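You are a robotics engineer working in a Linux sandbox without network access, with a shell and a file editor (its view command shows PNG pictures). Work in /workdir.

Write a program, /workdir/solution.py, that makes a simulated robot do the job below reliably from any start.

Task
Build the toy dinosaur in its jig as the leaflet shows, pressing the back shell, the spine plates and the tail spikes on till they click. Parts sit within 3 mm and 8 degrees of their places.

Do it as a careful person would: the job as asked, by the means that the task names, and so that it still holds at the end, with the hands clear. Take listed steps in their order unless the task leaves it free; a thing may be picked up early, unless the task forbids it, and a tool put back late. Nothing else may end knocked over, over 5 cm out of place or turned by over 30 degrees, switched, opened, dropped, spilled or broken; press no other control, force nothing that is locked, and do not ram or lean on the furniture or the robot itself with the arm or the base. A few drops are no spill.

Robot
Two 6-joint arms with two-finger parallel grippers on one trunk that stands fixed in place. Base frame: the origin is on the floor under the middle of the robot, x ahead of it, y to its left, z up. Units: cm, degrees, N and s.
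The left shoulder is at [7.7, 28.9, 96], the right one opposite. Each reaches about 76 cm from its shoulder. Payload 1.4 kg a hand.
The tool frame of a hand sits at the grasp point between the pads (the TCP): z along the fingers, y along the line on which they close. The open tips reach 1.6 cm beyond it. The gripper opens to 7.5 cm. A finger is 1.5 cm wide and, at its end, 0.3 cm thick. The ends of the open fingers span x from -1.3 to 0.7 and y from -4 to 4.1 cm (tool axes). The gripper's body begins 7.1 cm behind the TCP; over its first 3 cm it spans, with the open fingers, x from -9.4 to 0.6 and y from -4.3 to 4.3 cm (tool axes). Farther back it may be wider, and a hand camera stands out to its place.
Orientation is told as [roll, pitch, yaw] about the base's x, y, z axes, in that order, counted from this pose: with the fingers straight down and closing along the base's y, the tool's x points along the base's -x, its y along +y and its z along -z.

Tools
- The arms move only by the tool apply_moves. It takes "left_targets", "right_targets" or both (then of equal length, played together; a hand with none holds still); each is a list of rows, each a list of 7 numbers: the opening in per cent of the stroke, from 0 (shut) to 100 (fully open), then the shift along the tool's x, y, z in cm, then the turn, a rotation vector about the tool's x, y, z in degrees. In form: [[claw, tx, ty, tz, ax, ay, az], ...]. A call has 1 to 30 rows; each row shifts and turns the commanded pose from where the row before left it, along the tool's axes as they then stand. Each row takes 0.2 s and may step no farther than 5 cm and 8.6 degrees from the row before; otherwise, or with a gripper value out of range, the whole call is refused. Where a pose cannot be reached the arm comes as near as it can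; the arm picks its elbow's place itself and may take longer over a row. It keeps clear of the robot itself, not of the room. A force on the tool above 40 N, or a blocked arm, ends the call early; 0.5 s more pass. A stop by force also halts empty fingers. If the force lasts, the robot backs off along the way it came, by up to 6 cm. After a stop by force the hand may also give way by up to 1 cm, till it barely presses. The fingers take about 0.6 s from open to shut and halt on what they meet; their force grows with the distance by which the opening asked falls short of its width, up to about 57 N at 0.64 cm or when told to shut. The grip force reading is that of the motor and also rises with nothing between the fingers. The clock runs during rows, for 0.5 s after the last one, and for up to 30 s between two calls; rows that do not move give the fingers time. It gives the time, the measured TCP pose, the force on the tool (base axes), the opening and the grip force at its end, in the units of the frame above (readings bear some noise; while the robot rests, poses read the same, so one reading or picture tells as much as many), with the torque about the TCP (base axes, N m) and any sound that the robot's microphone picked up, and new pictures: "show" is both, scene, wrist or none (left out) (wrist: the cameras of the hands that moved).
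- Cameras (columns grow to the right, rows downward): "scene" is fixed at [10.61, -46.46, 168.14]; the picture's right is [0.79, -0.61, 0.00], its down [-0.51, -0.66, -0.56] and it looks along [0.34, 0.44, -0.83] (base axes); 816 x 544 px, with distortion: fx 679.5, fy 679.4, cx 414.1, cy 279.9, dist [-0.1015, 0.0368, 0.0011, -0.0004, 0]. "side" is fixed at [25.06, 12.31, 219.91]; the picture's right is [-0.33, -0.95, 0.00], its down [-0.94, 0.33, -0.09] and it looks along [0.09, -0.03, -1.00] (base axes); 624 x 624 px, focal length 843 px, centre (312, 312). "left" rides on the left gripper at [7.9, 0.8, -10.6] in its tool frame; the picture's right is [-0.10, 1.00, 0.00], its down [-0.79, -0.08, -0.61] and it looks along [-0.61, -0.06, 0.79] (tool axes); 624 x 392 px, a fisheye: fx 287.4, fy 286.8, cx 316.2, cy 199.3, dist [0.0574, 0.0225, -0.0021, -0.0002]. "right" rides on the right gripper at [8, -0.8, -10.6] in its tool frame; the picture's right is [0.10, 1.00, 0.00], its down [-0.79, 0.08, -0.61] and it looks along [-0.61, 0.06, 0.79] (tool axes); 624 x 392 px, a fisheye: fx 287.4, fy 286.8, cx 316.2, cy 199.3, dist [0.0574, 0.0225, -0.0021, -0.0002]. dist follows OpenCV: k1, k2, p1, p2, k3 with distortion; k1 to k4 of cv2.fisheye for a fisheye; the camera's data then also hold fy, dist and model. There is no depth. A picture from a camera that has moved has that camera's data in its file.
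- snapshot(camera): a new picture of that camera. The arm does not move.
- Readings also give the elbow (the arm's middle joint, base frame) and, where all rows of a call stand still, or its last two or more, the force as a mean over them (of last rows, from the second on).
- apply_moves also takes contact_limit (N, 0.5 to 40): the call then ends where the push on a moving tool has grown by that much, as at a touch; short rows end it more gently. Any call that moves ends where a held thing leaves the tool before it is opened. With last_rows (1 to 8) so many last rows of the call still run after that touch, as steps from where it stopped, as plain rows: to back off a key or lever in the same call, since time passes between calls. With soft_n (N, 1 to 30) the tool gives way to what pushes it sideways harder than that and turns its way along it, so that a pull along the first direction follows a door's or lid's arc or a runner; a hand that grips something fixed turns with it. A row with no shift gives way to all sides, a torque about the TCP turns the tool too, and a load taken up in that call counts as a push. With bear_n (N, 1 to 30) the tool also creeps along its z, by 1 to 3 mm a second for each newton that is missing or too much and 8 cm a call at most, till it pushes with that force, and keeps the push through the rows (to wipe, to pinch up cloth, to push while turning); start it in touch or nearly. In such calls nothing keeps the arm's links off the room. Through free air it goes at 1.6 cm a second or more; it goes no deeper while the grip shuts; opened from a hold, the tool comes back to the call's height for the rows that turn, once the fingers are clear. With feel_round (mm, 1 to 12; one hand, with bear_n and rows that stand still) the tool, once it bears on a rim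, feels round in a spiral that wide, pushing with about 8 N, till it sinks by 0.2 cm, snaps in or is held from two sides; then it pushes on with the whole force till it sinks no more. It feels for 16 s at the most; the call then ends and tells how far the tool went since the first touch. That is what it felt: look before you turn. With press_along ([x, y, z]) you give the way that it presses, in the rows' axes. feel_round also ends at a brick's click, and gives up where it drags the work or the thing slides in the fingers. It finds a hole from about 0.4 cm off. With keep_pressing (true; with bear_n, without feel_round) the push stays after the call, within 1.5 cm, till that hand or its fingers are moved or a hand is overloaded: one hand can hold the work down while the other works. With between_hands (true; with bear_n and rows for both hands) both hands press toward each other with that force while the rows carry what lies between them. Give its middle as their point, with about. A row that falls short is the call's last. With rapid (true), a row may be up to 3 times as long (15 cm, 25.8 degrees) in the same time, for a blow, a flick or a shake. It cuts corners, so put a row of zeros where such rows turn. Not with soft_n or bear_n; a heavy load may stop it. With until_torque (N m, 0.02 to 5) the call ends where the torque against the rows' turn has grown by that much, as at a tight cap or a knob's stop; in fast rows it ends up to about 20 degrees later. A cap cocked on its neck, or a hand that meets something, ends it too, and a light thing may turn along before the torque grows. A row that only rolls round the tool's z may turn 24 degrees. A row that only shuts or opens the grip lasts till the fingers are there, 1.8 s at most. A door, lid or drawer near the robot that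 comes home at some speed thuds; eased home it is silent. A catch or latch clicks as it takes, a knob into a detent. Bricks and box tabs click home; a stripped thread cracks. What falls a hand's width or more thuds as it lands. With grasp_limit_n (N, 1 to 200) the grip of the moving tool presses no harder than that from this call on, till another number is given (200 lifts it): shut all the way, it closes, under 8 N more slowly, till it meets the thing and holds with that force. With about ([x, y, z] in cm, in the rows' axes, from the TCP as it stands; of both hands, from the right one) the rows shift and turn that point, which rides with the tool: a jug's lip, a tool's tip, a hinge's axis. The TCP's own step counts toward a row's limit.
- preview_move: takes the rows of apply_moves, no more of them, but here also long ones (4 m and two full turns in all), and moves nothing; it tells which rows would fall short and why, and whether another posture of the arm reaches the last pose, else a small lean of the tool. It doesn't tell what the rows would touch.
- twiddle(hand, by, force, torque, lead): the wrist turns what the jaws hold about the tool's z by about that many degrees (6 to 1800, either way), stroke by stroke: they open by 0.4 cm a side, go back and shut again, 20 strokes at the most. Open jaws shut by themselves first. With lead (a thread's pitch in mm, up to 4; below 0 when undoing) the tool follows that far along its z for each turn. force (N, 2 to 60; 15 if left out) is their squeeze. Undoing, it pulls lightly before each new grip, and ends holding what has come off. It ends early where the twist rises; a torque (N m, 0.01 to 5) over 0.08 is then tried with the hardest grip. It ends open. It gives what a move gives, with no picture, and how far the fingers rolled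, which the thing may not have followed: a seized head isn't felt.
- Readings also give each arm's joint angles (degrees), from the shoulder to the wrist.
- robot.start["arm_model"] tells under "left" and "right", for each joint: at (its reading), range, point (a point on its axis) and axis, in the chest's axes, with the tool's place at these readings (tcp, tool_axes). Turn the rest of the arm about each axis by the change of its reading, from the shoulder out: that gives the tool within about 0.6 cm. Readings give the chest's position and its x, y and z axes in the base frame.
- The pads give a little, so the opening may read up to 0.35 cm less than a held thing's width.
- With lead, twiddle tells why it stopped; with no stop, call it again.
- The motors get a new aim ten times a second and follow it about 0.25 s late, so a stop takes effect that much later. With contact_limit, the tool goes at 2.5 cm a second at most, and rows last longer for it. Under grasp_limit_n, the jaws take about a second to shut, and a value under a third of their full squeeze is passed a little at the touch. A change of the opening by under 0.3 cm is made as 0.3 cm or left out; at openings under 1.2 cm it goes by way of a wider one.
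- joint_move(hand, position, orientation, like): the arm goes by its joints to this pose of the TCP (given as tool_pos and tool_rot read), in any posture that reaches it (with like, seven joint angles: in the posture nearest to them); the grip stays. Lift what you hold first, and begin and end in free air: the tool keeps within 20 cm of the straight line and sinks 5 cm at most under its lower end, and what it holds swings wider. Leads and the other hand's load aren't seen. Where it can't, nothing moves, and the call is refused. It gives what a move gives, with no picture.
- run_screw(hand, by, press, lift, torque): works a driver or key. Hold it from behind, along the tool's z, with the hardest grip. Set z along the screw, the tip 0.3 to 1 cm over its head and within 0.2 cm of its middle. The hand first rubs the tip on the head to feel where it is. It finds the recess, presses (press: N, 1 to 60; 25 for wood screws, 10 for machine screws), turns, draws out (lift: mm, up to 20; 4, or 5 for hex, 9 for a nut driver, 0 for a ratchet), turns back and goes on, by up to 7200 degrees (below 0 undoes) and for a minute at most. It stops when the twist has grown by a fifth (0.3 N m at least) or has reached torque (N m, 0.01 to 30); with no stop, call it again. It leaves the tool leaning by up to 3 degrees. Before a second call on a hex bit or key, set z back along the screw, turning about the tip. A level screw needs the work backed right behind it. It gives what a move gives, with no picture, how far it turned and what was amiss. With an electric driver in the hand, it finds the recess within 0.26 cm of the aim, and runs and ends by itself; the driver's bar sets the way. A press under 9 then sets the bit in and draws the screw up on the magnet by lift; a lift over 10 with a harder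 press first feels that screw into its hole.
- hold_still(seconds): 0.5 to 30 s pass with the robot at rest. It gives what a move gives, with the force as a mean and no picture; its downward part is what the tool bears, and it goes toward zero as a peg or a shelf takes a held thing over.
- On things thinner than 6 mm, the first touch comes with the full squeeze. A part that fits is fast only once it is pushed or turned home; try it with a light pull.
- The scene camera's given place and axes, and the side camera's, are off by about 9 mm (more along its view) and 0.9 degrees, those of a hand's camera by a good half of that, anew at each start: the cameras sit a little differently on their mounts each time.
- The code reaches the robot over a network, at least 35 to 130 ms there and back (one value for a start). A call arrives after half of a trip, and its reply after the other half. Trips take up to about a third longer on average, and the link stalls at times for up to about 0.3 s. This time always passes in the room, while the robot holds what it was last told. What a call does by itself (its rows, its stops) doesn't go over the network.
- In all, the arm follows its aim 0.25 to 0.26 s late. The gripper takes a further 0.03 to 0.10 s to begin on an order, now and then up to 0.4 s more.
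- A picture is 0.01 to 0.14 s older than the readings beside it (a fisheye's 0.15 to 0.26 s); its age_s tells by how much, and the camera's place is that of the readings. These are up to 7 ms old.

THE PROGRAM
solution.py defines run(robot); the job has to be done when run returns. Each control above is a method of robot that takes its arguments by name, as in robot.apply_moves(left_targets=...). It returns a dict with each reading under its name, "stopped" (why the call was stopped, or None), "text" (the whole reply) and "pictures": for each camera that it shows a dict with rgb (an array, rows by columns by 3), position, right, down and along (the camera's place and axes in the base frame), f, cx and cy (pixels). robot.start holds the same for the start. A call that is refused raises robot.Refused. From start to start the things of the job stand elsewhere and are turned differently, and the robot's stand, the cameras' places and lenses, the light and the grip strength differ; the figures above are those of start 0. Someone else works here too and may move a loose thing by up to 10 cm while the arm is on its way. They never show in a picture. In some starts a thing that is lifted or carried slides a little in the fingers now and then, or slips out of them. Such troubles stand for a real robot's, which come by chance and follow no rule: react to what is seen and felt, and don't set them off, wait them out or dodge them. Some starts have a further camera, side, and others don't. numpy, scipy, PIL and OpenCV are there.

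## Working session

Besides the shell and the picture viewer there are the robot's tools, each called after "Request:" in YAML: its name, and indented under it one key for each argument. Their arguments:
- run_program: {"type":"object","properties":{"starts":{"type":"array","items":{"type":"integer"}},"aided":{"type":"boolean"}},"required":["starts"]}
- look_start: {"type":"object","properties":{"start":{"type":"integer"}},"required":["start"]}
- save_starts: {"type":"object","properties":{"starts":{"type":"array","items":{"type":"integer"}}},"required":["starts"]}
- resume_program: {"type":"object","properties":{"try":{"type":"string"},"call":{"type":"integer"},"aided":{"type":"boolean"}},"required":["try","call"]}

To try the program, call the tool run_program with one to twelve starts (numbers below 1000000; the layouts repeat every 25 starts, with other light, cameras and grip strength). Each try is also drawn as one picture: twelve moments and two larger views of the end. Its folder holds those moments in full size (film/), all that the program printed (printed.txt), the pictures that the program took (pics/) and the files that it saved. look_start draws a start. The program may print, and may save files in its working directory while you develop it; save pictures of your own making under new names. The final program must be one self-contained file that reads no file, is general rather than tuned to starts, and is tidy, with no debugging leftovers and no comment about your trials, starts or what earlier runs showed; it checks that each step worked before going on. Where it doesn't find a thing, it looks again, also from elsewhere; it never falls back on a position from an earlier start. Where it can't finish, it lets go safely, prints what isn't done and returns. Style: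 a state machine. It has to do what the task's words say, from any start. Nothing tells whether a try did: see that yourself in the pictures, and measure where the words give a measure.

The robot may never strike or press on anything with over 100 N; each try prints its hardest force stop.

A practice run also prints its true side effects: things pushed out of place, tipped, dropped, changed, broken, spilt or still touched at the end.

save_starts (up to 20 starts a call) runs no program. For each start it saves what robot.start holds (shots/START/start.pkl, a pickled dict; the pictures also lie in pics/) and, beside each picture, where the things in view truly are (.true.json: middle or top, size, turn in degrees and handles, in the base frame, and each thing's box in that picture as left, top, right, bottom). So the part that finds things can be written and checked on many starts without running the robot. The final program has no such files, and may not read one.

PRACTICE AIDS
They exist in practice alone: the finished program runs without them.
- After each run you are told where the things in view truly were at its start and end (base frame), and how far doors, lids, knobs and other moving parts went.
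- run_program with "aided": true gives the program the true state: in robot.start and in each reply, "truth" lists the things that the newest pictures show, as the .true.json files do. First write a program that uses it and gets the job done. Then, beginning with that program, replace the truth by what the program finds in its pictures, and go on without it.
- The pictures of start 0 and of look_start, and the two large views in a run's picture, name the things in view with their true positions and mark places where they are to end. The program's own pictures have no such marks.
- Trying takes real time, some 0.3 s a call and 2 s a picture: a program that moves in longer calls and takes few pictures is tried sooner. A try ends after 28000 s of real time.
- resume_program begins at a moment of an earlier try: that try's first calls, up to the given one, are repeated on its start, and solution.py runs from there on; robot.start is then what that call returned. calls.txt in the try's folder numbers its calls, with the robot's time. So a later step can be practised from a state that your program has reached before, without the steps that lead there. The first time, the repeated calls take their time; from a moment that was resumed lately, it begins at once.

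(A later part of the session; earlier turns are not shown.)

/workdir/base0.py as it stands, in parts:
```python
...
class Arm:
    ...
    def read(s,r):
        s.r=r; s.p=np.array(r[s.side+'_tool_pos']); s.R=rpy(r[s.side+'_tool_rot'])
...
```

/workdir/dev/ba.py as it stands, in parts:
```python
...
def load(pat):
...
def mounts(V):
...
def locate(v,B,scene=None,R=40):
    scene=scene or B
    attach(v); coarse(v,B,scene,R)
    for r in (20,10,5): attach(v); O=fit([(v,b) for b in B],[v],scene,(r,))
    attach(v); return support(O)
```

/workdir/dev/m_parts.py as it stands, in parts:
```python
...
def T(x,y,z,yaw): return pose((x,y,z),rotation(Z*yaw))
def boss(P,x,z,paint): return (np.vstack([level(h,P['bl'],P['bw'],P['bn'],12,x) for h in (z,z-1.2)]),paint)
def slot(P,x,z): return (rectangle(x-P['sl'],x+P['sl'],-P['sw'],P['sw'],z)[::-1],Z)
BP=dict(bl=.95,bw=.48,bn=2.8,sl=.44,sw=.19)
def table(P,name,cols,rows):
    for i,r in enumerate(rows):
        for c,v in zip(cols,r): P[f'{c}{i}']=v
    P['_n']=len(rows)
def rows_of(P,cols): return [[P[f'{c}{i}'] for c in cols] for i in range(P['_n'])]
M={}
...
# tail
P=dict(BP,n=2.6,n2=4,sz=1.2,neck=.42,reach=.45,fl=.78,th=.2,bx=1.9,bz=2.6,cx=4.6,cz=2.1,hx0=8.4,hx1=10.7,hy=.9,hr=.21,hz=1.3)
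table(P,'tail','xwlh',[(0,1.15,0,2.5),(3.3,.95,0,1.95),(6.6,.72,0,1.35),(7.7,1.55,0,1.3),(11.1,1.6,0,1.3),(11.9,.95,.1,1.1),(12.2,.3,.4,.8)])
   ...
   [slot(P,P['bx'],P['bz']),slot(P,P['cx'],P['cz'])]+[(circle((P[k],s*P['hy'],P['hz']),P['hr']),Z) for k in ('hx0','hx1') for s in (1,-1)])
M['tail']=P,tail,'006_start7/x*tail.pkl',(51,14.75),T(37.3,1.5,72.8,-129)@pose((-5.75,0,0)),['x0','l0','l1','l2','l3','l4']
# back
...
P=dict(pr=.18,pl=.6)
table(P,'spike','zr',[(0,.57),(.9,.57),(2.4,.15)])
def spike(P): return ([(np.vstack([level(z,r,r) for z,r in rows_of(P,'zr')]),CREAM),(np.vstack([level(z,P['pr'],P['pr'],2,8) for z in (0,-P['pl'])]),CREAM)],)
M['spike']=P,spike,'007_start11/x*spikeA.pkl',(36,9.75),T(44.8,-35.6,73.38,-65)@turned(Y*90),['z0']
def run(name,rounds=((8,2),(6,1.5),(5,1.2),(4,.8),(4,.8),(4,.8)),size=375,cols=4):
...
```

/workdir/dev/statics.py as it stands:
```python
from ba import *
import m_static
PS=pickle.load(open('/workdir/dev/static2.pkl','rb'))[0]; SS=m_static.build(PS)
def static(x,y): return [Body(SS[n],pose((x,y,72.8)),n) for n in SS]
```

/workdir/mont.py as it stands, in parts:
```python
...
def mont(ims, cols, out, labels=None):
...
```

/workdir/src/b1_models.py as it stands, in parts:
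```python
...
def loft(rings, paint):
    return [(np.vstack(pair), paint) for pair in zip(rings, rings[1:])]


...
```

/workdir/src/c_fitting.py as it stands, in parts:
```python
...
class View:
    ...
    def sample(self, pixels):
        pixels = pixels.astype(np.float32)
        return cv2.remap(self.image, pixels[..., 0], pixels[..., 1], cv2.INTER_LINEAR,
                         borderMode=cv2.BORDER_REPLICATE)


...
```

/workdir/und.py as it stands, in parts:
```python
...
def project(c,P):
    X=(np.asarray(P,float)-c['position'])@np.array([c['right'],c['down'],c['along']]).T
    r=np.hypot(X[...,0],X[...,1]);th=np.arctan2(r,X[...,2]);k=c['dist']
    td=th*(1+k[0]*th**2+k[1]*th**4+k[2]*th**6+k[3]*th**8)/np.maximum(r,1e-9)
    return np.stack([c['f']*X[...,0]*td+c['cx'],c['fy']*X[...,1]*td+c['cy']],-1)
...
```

View /workdir/v/a.png

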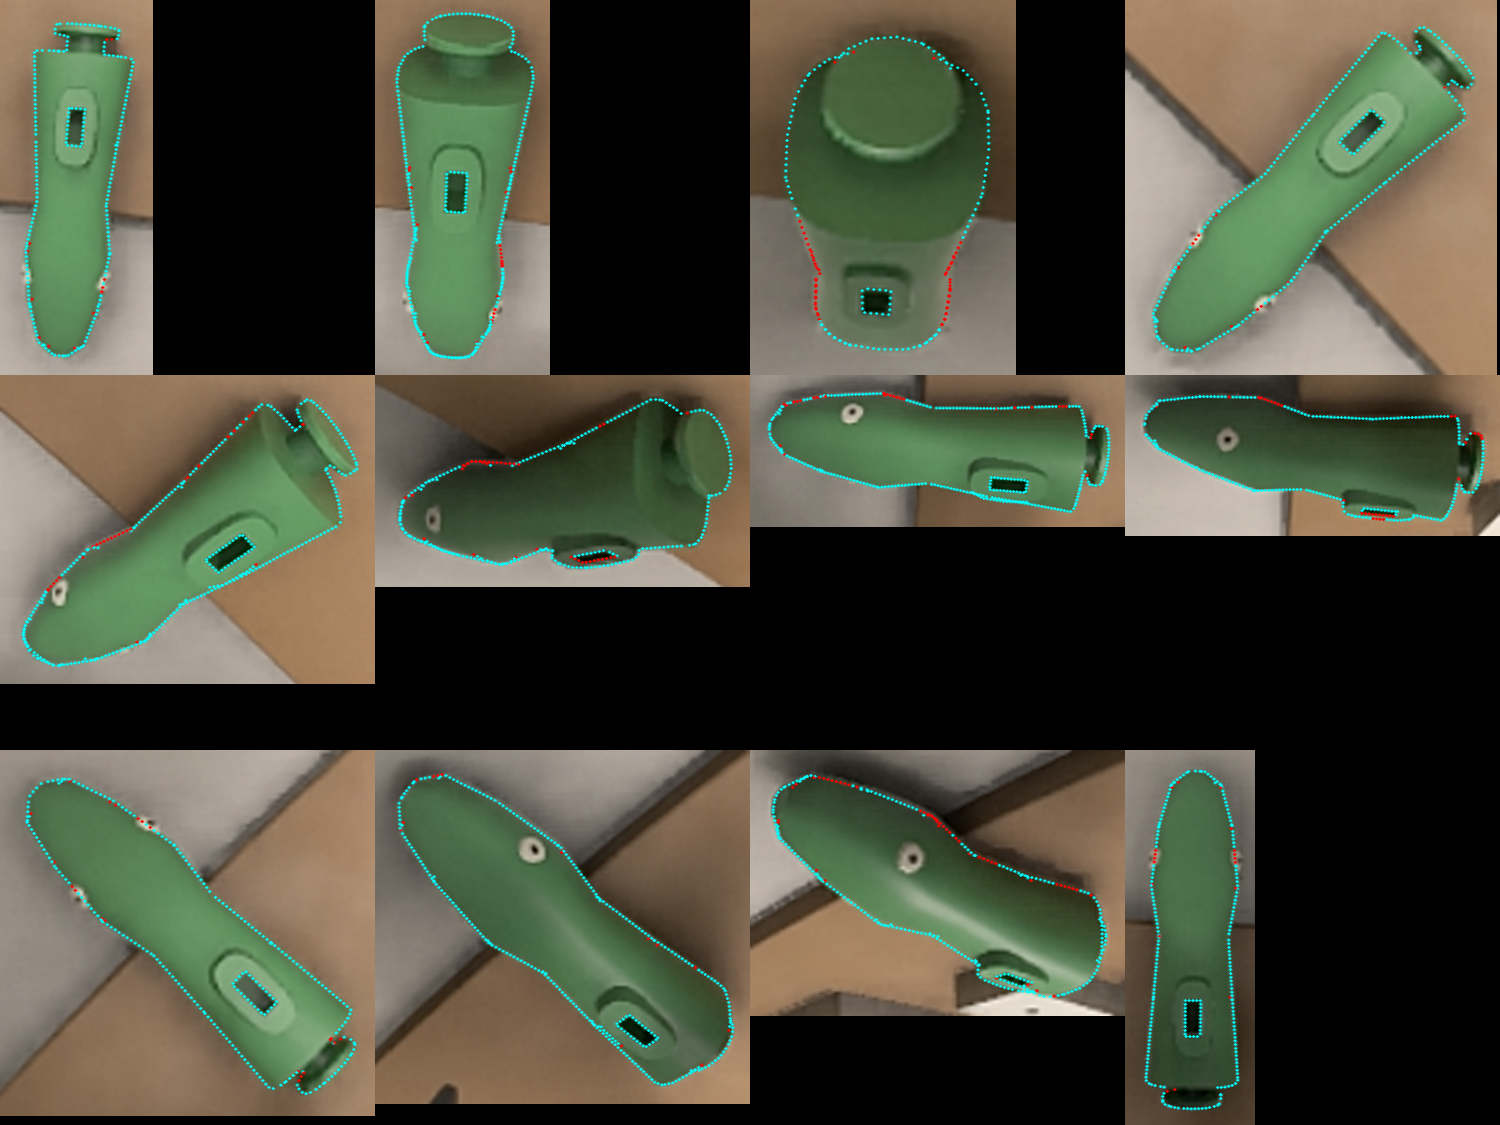

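```bash
cd /workdir/dev && sed -i "s/P=dict(BP,n=2.6,n2=4,sz=1.2,neck=.42,reach=.45,fl=.78,th=.2,bx=1.9/P=dict(BP,n=2.8,n2=4,sz=1.04,neck=.45,reach=.52,fl=.775,th=.2,bx=1.8/; s/\['x0','l0','l1','l2','l3','l4'\]/['x0','l3','l4','neck','reach','fl','th']/" m_parts.py && python3 m_parts.py back | tail -3; cp ../v/a.png ../v/b.png;  python3 m_parts.py tail | tail -3
```

```text
reach 4 rms 0.369 support 0.641
bl 0.920, bw 0.433, bn 3.115(0.19), sl 0.428, sw 0.177, n 2.395, bx1 2.391, bx2 4.785, bz0 3.608, bz1 3.510, bz2 3.113, w0 2.691, h0 2.991(0.02), x1 2.099, w1 2.689, h1 3.019, x2 3.852, w2 2.692, h2 3.128, x3 5.233, w3 2.603, h3 2.744, x4 6.383, w4 1.976, h4 1.937, x5 6.769, w5 1.376(0.02), h5 0.946(0.03)
pose [-0.055  0.072  0.065 -0.006  0.013 -0.036] [47.845 36.472 73.465] [0.73 0.63 0.56 0.64 0.55 0.65 0.55 0.67 0.56 0.51 0.67 0.55]
reach 4 rms 0.276 support 0.680
bl 0.957(0.02), bw 0.515, bn 2.896(0.20), sl 0.428, sw 0.182, n 2.850(0.07), n2 4.840(0.15), sz 1.060, bx 1.606, bz 2.604, cx 4.299, cz 2.143, hx0 8.113, hx1 10.504, hy 0.900, hr 0.222, hz 1.406, w0 1.183, l0 0.005(0.02), h0 2.599, x1 3.233(0.02), w1 1.006, l1 0.049, h1 2.153(0.02), x2 6.214, w2 0.824, l2 0.055(0.02), h2 1.584, x3 7.269, w3 1.592, h3 1.454, x4 11.221, w4 1.596, h4 1.492, x5 12.069, w5 0.699, l5 0.367, h5 1.138(0.02), x6 12.188, w6 0.250(0.08), l6 0.512(0.07), h6 0.935(0.06)
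pose [-0.019  0.02  -0.028  0.006 -0.004  0.315] [40.9    5.989 72.772] [0.74 0.75 0.63 0.71 0.76 0.7  0.71 0.59 0.75 0.7 ]
```

View /workdir/v/a.png

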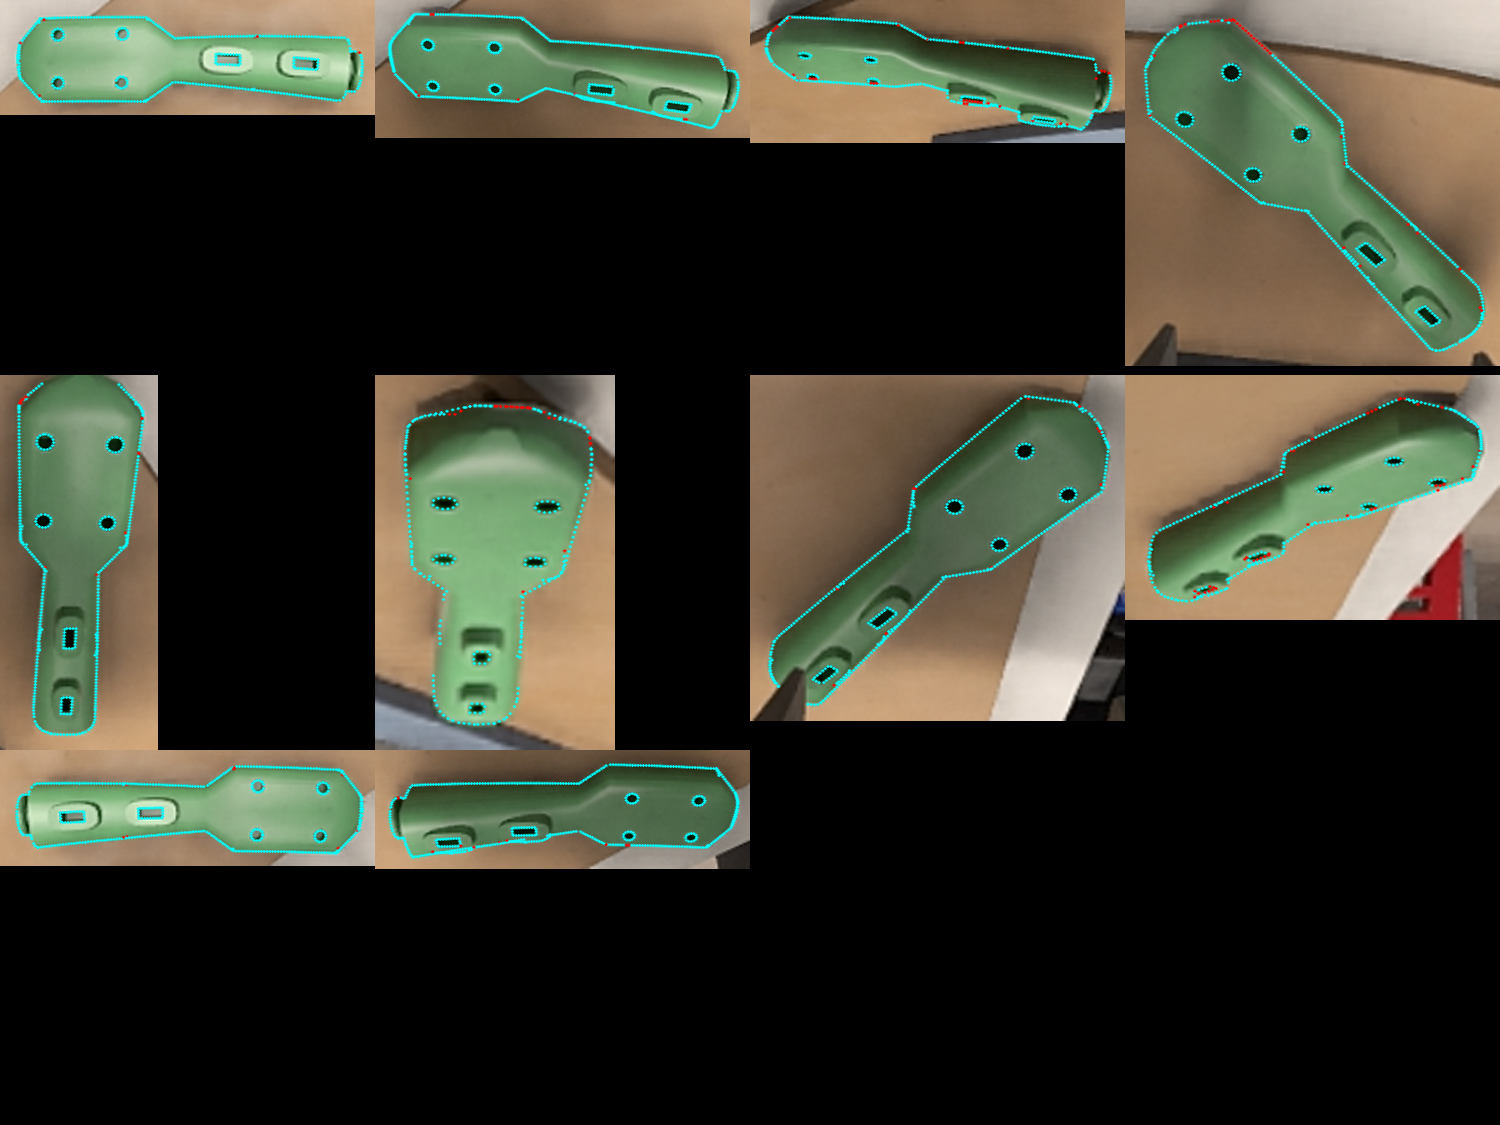

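View /workdir/v/b.png

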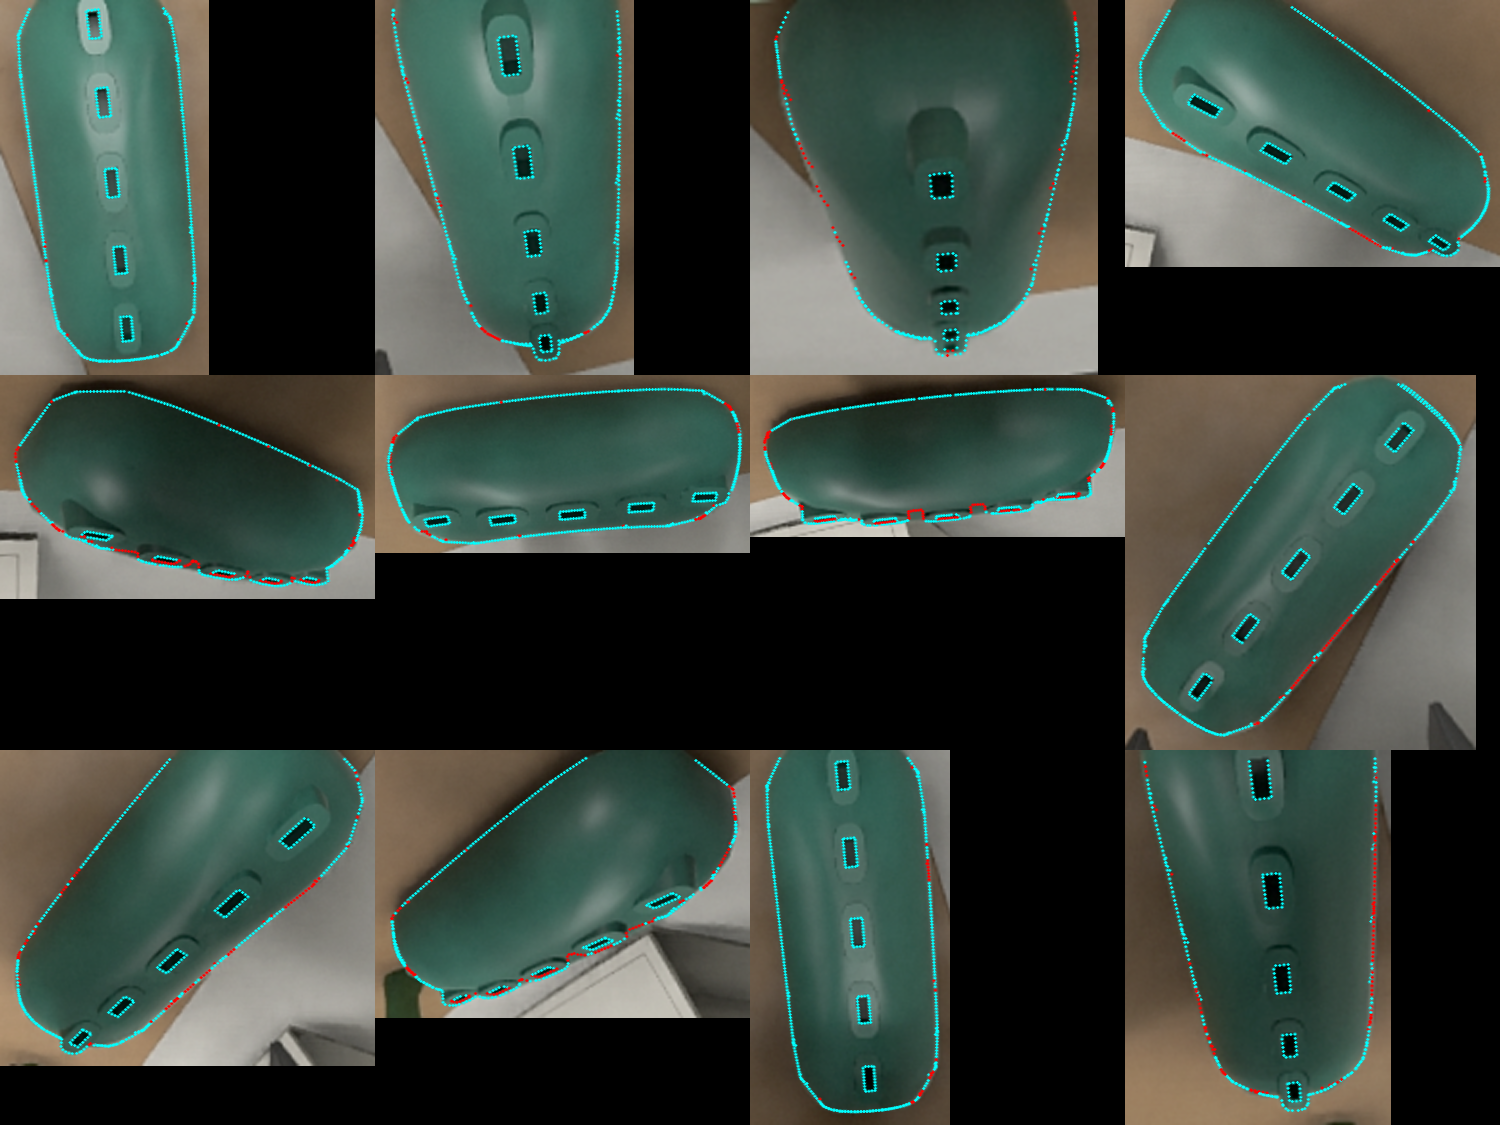

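```bash
cd /workdir/dev && python3 - <<'E'
s=open('m_parts.py').read()
a=s.index("# back"); b=s.index("# belly")
s=s[:a]+'''# back
P=dict(BP,bx1=2.4,bx2=4.8,bz0=3.6,bz1=3.5,bz2=3.1,u1=.4,v1=1,u2=.76,v2=.97,u3=.94,v3=.72,u4=.99,v4=.4,u5=.998,v5=.2)
table(P,'back','zab',[(0,6.8,2.7),(1.,6.7,2.65),(1.9,6.3,2.3),(2.6,5.4,1.8),(3.1,4,1.15),(3.42,2,.4)])
def plan(P):
    q=np.array([(0,1)]+[(P['u%d'%k],P['v%d'%k]) for k in range(1,6)]+[(1,0)])
    return np.vstack([q*[sx,sy] for sx in (1,-1) for sy in (1,-1)])
def back(P):
    B=[(0,P['bz0'])]+[(s*P['bx%d'%k],P['bz%d'%k]) for k in (1,2) for s in (1,-1)]
    return (loft([np.insert(plan(P)*[a,b],2,z,axis=1) for z,a,b in rows_of(P,'zab')],TEAL)+[boss(P,x,z,TEAL) for x,z in B],[slot(P,x,z) for x,z in B])
M['back']=P,back,'006_start11/x*back.pkl',(36,9.75),T(47.9,36.4,73.4,-103),['z0']
'''+s[b:]
open('m_parts.py','w').write(s)
E
python3 m_parts.py back | tail -3; cp ../v/a.png ../v/b.png;  python3 m_parts.py belly | tail -3
```

```text
reach 4 rms 0.373 support 0.643
bl 0.924, bw 0.430, bn 3.144(0.19), sl 0.428, sw 0.177, bx1 2.388, bx2 4.782, bz0 3.652, bz1 3.554, bz2 3.156, u1 0.693, v1 1.030(0.05), u2 0.799, v2 0.985(0.05), u3 0.963, v3 0.740(0.04), u4 1.013, v4 0.549(0.03), u5 1.028, v5 0.411(0.02), a0 6.580(0.12), b0 2.583(0.12), z1 0.799, a1 6.605(0.12), b1 2.568(0.12), z2 1.586, a2 6.340(0.12), b2 2.439(0.12), z3 2.303, a3 5.752(0.11), b3 1.939(0.09), z4 3.089, a4 3.999(0.08), b4 1.255(0.06), z5 3.560(0.03), a5 2.069(0.17), b5 0.419(0.08)
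pose [-0.062  0.073  0.029 -0.012  0.016  0.017] [47.838 36.473 73.429] [0.73 0.62 0.46 0.68 0.58 0.69 0.59 0.66 0.58 0.54 0.65 0.51]
reach 4 rms 0.255 support 0.664
n 3.810(0.07), d 0.880, n0 2.794, n1 3.610, e 0.507, p0 2.109, p1 4.392, pw 2.339, qw 1.088, q1 6.442, hx 1.300, hy 1.600, hr 0.231, x1 4.370(0.04), w1 2.729, h1 2.576, x2 5.225(0.03), w2 2.610, h2 2.415(0.02), x3 5.977(0.03), w3 2.257, h3 2.241(0.02), x4 6.539, w4 1.797, h4 1.870, x5 6.805, w5 1.239, h5 1.381(0.06)
pose [-0.014  0.047  0.011  0.004 -0.004  0.021] [51.486 39.547 75.411] [0.56 0.79 0.7  0.71 0.64 0.69 0.63 0.73 0.65 0.7  0.75]
```

View /workdir/v/a.png

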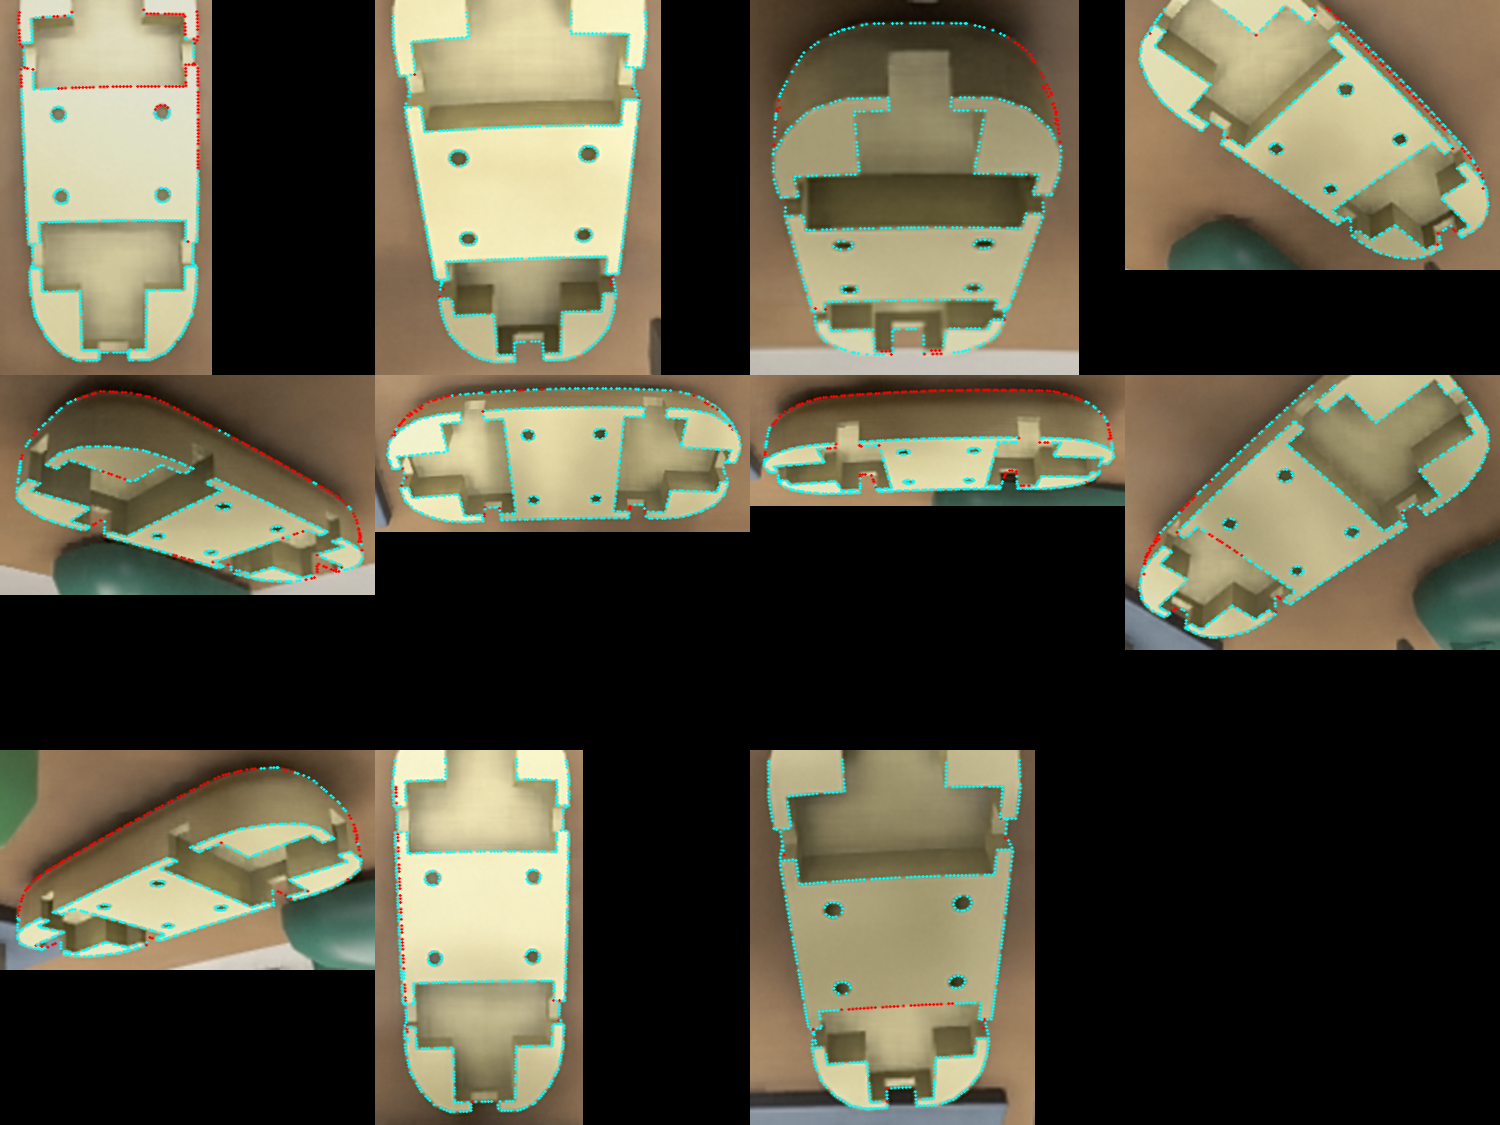

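```bash
cd /workdir/dev && python3 - <<'E'
s=open('m_parts.py').read()
s=s.replace("T(44.8,-35.6,73.38,-65)","T(44.9,-35.0,73.38,-65)")
open('m_parts.py','w').write(s)
from statics import *
V=load('007_start11/x*spikeA.pkl'); B=static(36,9.75); mounts(V)
from und import top
for v in (V[3],V[9]):
    v.balance=np.array([-0.03,0.0]); print(locate(v,B))
    X_,Y_=np.meshgrid(np.arange(49,41,-.02),np.arange(-32,-40,-.02),indexing='ij')
    cv2.imwrite('../v/t%s.png'%v.name[2:4],v.sample(v.project(np.stack([X_,Y_,X_*0+73.38],-1)))[...,::-1])
mont([cv2.imread('../v/t38.png'),cv2.imread('../v/t44.png')],2,'../v/a.png')
E
```

```text
0.7431388476452996
0.7469677510179628[ WARN:0@0.686] global loadsave.cpp:1063 imwrite_ Unsupported depth image for selected encoder is fallbacked to CV_8U.
```

View /workdir/v/a.png

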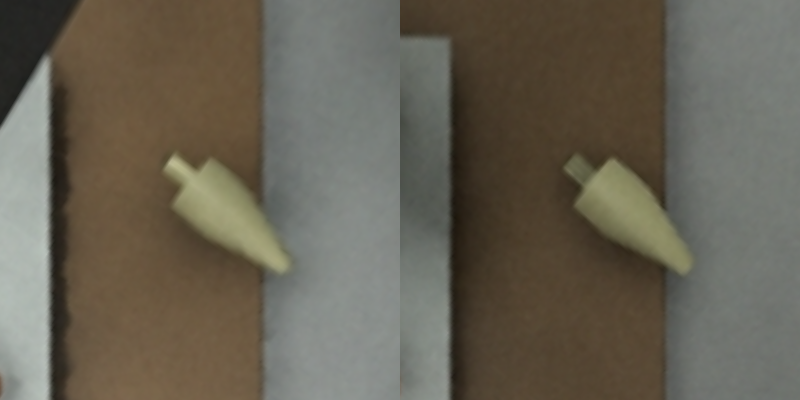

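View /workdir/v/b.png

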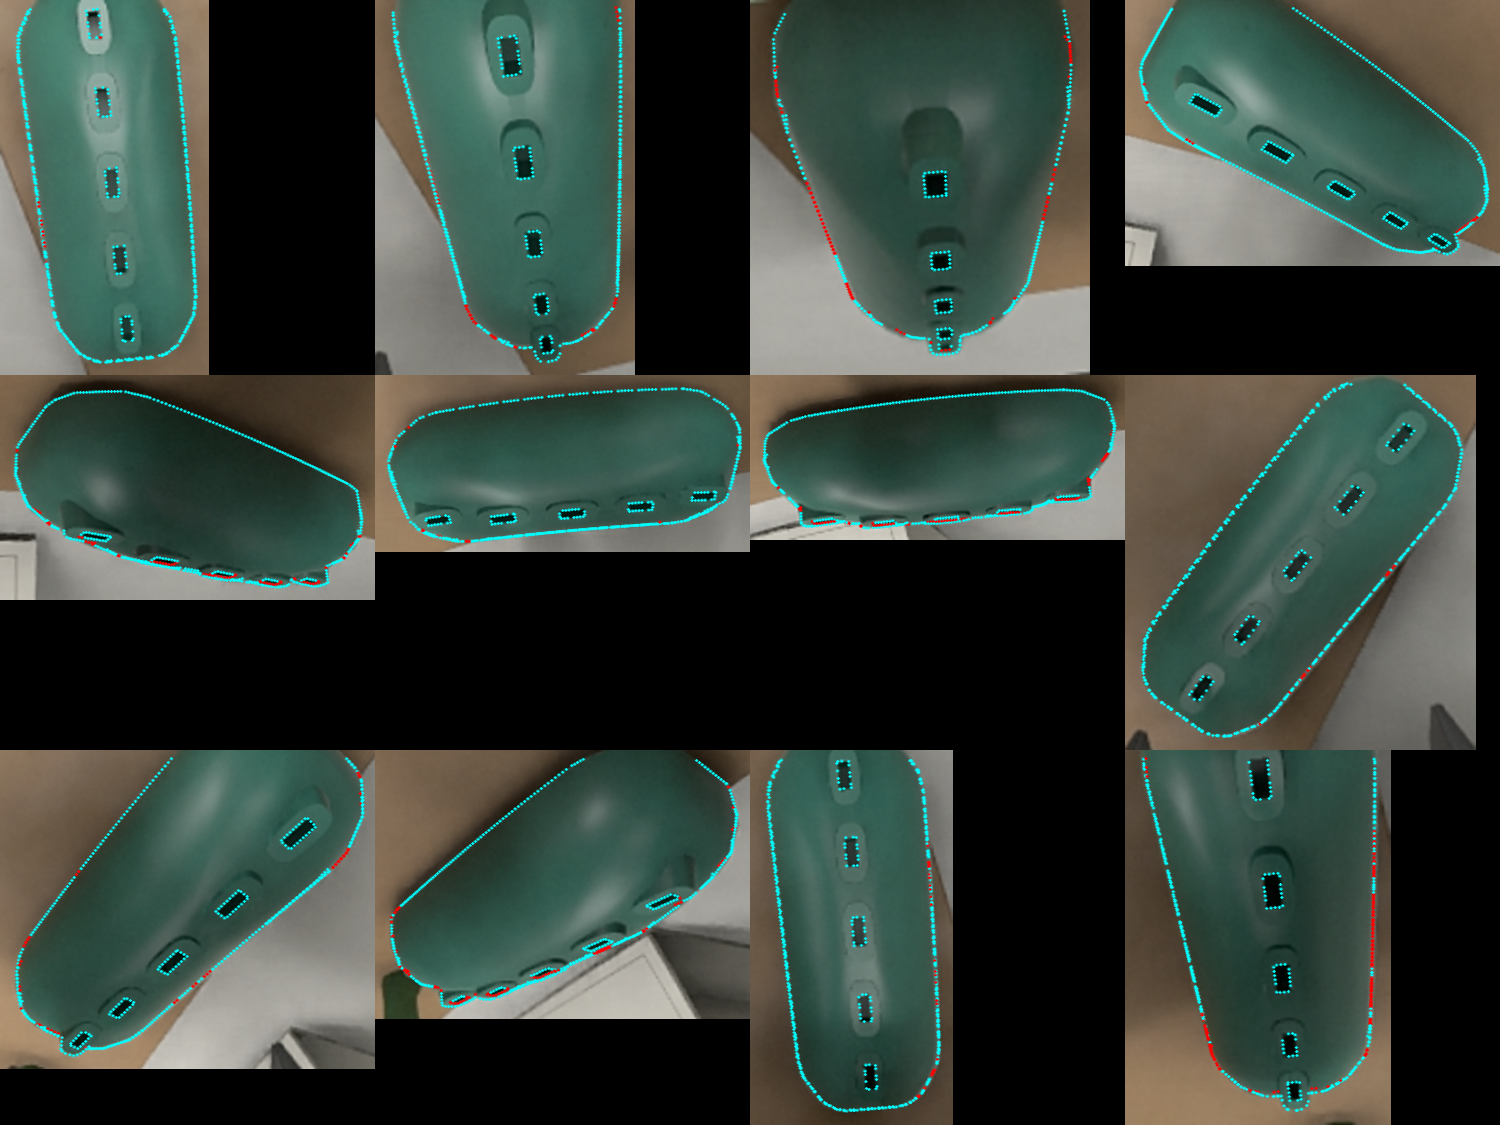

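```bash
cd /workdir/dev && sed -i 's/T(44.9,-35.0,73.38,-65)/T(45.34,-35.9,73.38,-133)/; s/\[(0,.57),(.9,.57),(2.4,.15)\]/[(0,.6),(.9,.6),(2.4,.15)]/' m_parts.py && python3 m_parts.py spike | tail -3; python3 - <<'E'
import pickle
for n in ('leg','head','tail','back','belly','spike'):
    P=pickle.load(open(f'P_{n}.pkl','rb')); 
    if n in('back',): print({k:round(float(v),3) for k,v in P.items()})
E
```

```text
reach 4 rms 0.320 support 0.696
pr 0.197, pl 0.629, r0 0.592, z1 0.898(0.03), r1 0.597, z2 2.565, r2 0.152
pose [ 0.016  0.018  0.014 -0.866 -0.533  0.938] [ 45.356 -35.882  73.394] [0.63 0.44 0.39 0.6  0.47 0.53 0.6  0.46 0.48 0.67 0.63 0.5  0.65 0.64 0.65]
{'bl': 0.924, 'bw': 0.43, 'bn': 3.144, 'sl': 0.428, 'sw': 0.177, 'bx1': 2.388, 'bx2': 4.782, 'bz0': 3.652, 'bz1': 3.554, 'bz2': 3.156, 'u1': 0.693, 'v1': 1.03, 'u2': 0.799, 'v2': 0.985, 'u3': 0.963, 'v3': 0.74, 'u4': 1.013, 'v4': 0.549, 'u5': 1.028, 'v5': 0.411, 'z0': 0.0, 'a0': 6.58, 'b0': 2.583, 'z1': 0.799, 'a1': 6.605, 'b1': 2.568, 'z2': 1.586, 'a2': 6.34, 'b2': 2.439, 'z3': 2.303, 'a3': 5.752, 'b3': 1.939, 'z4': 3.089, 'a4': 3.999, 'b4': 1.255, 'z5': 3.56, 'a5': 2.069, 'b5': 0.419, '_n': 6.0}
```

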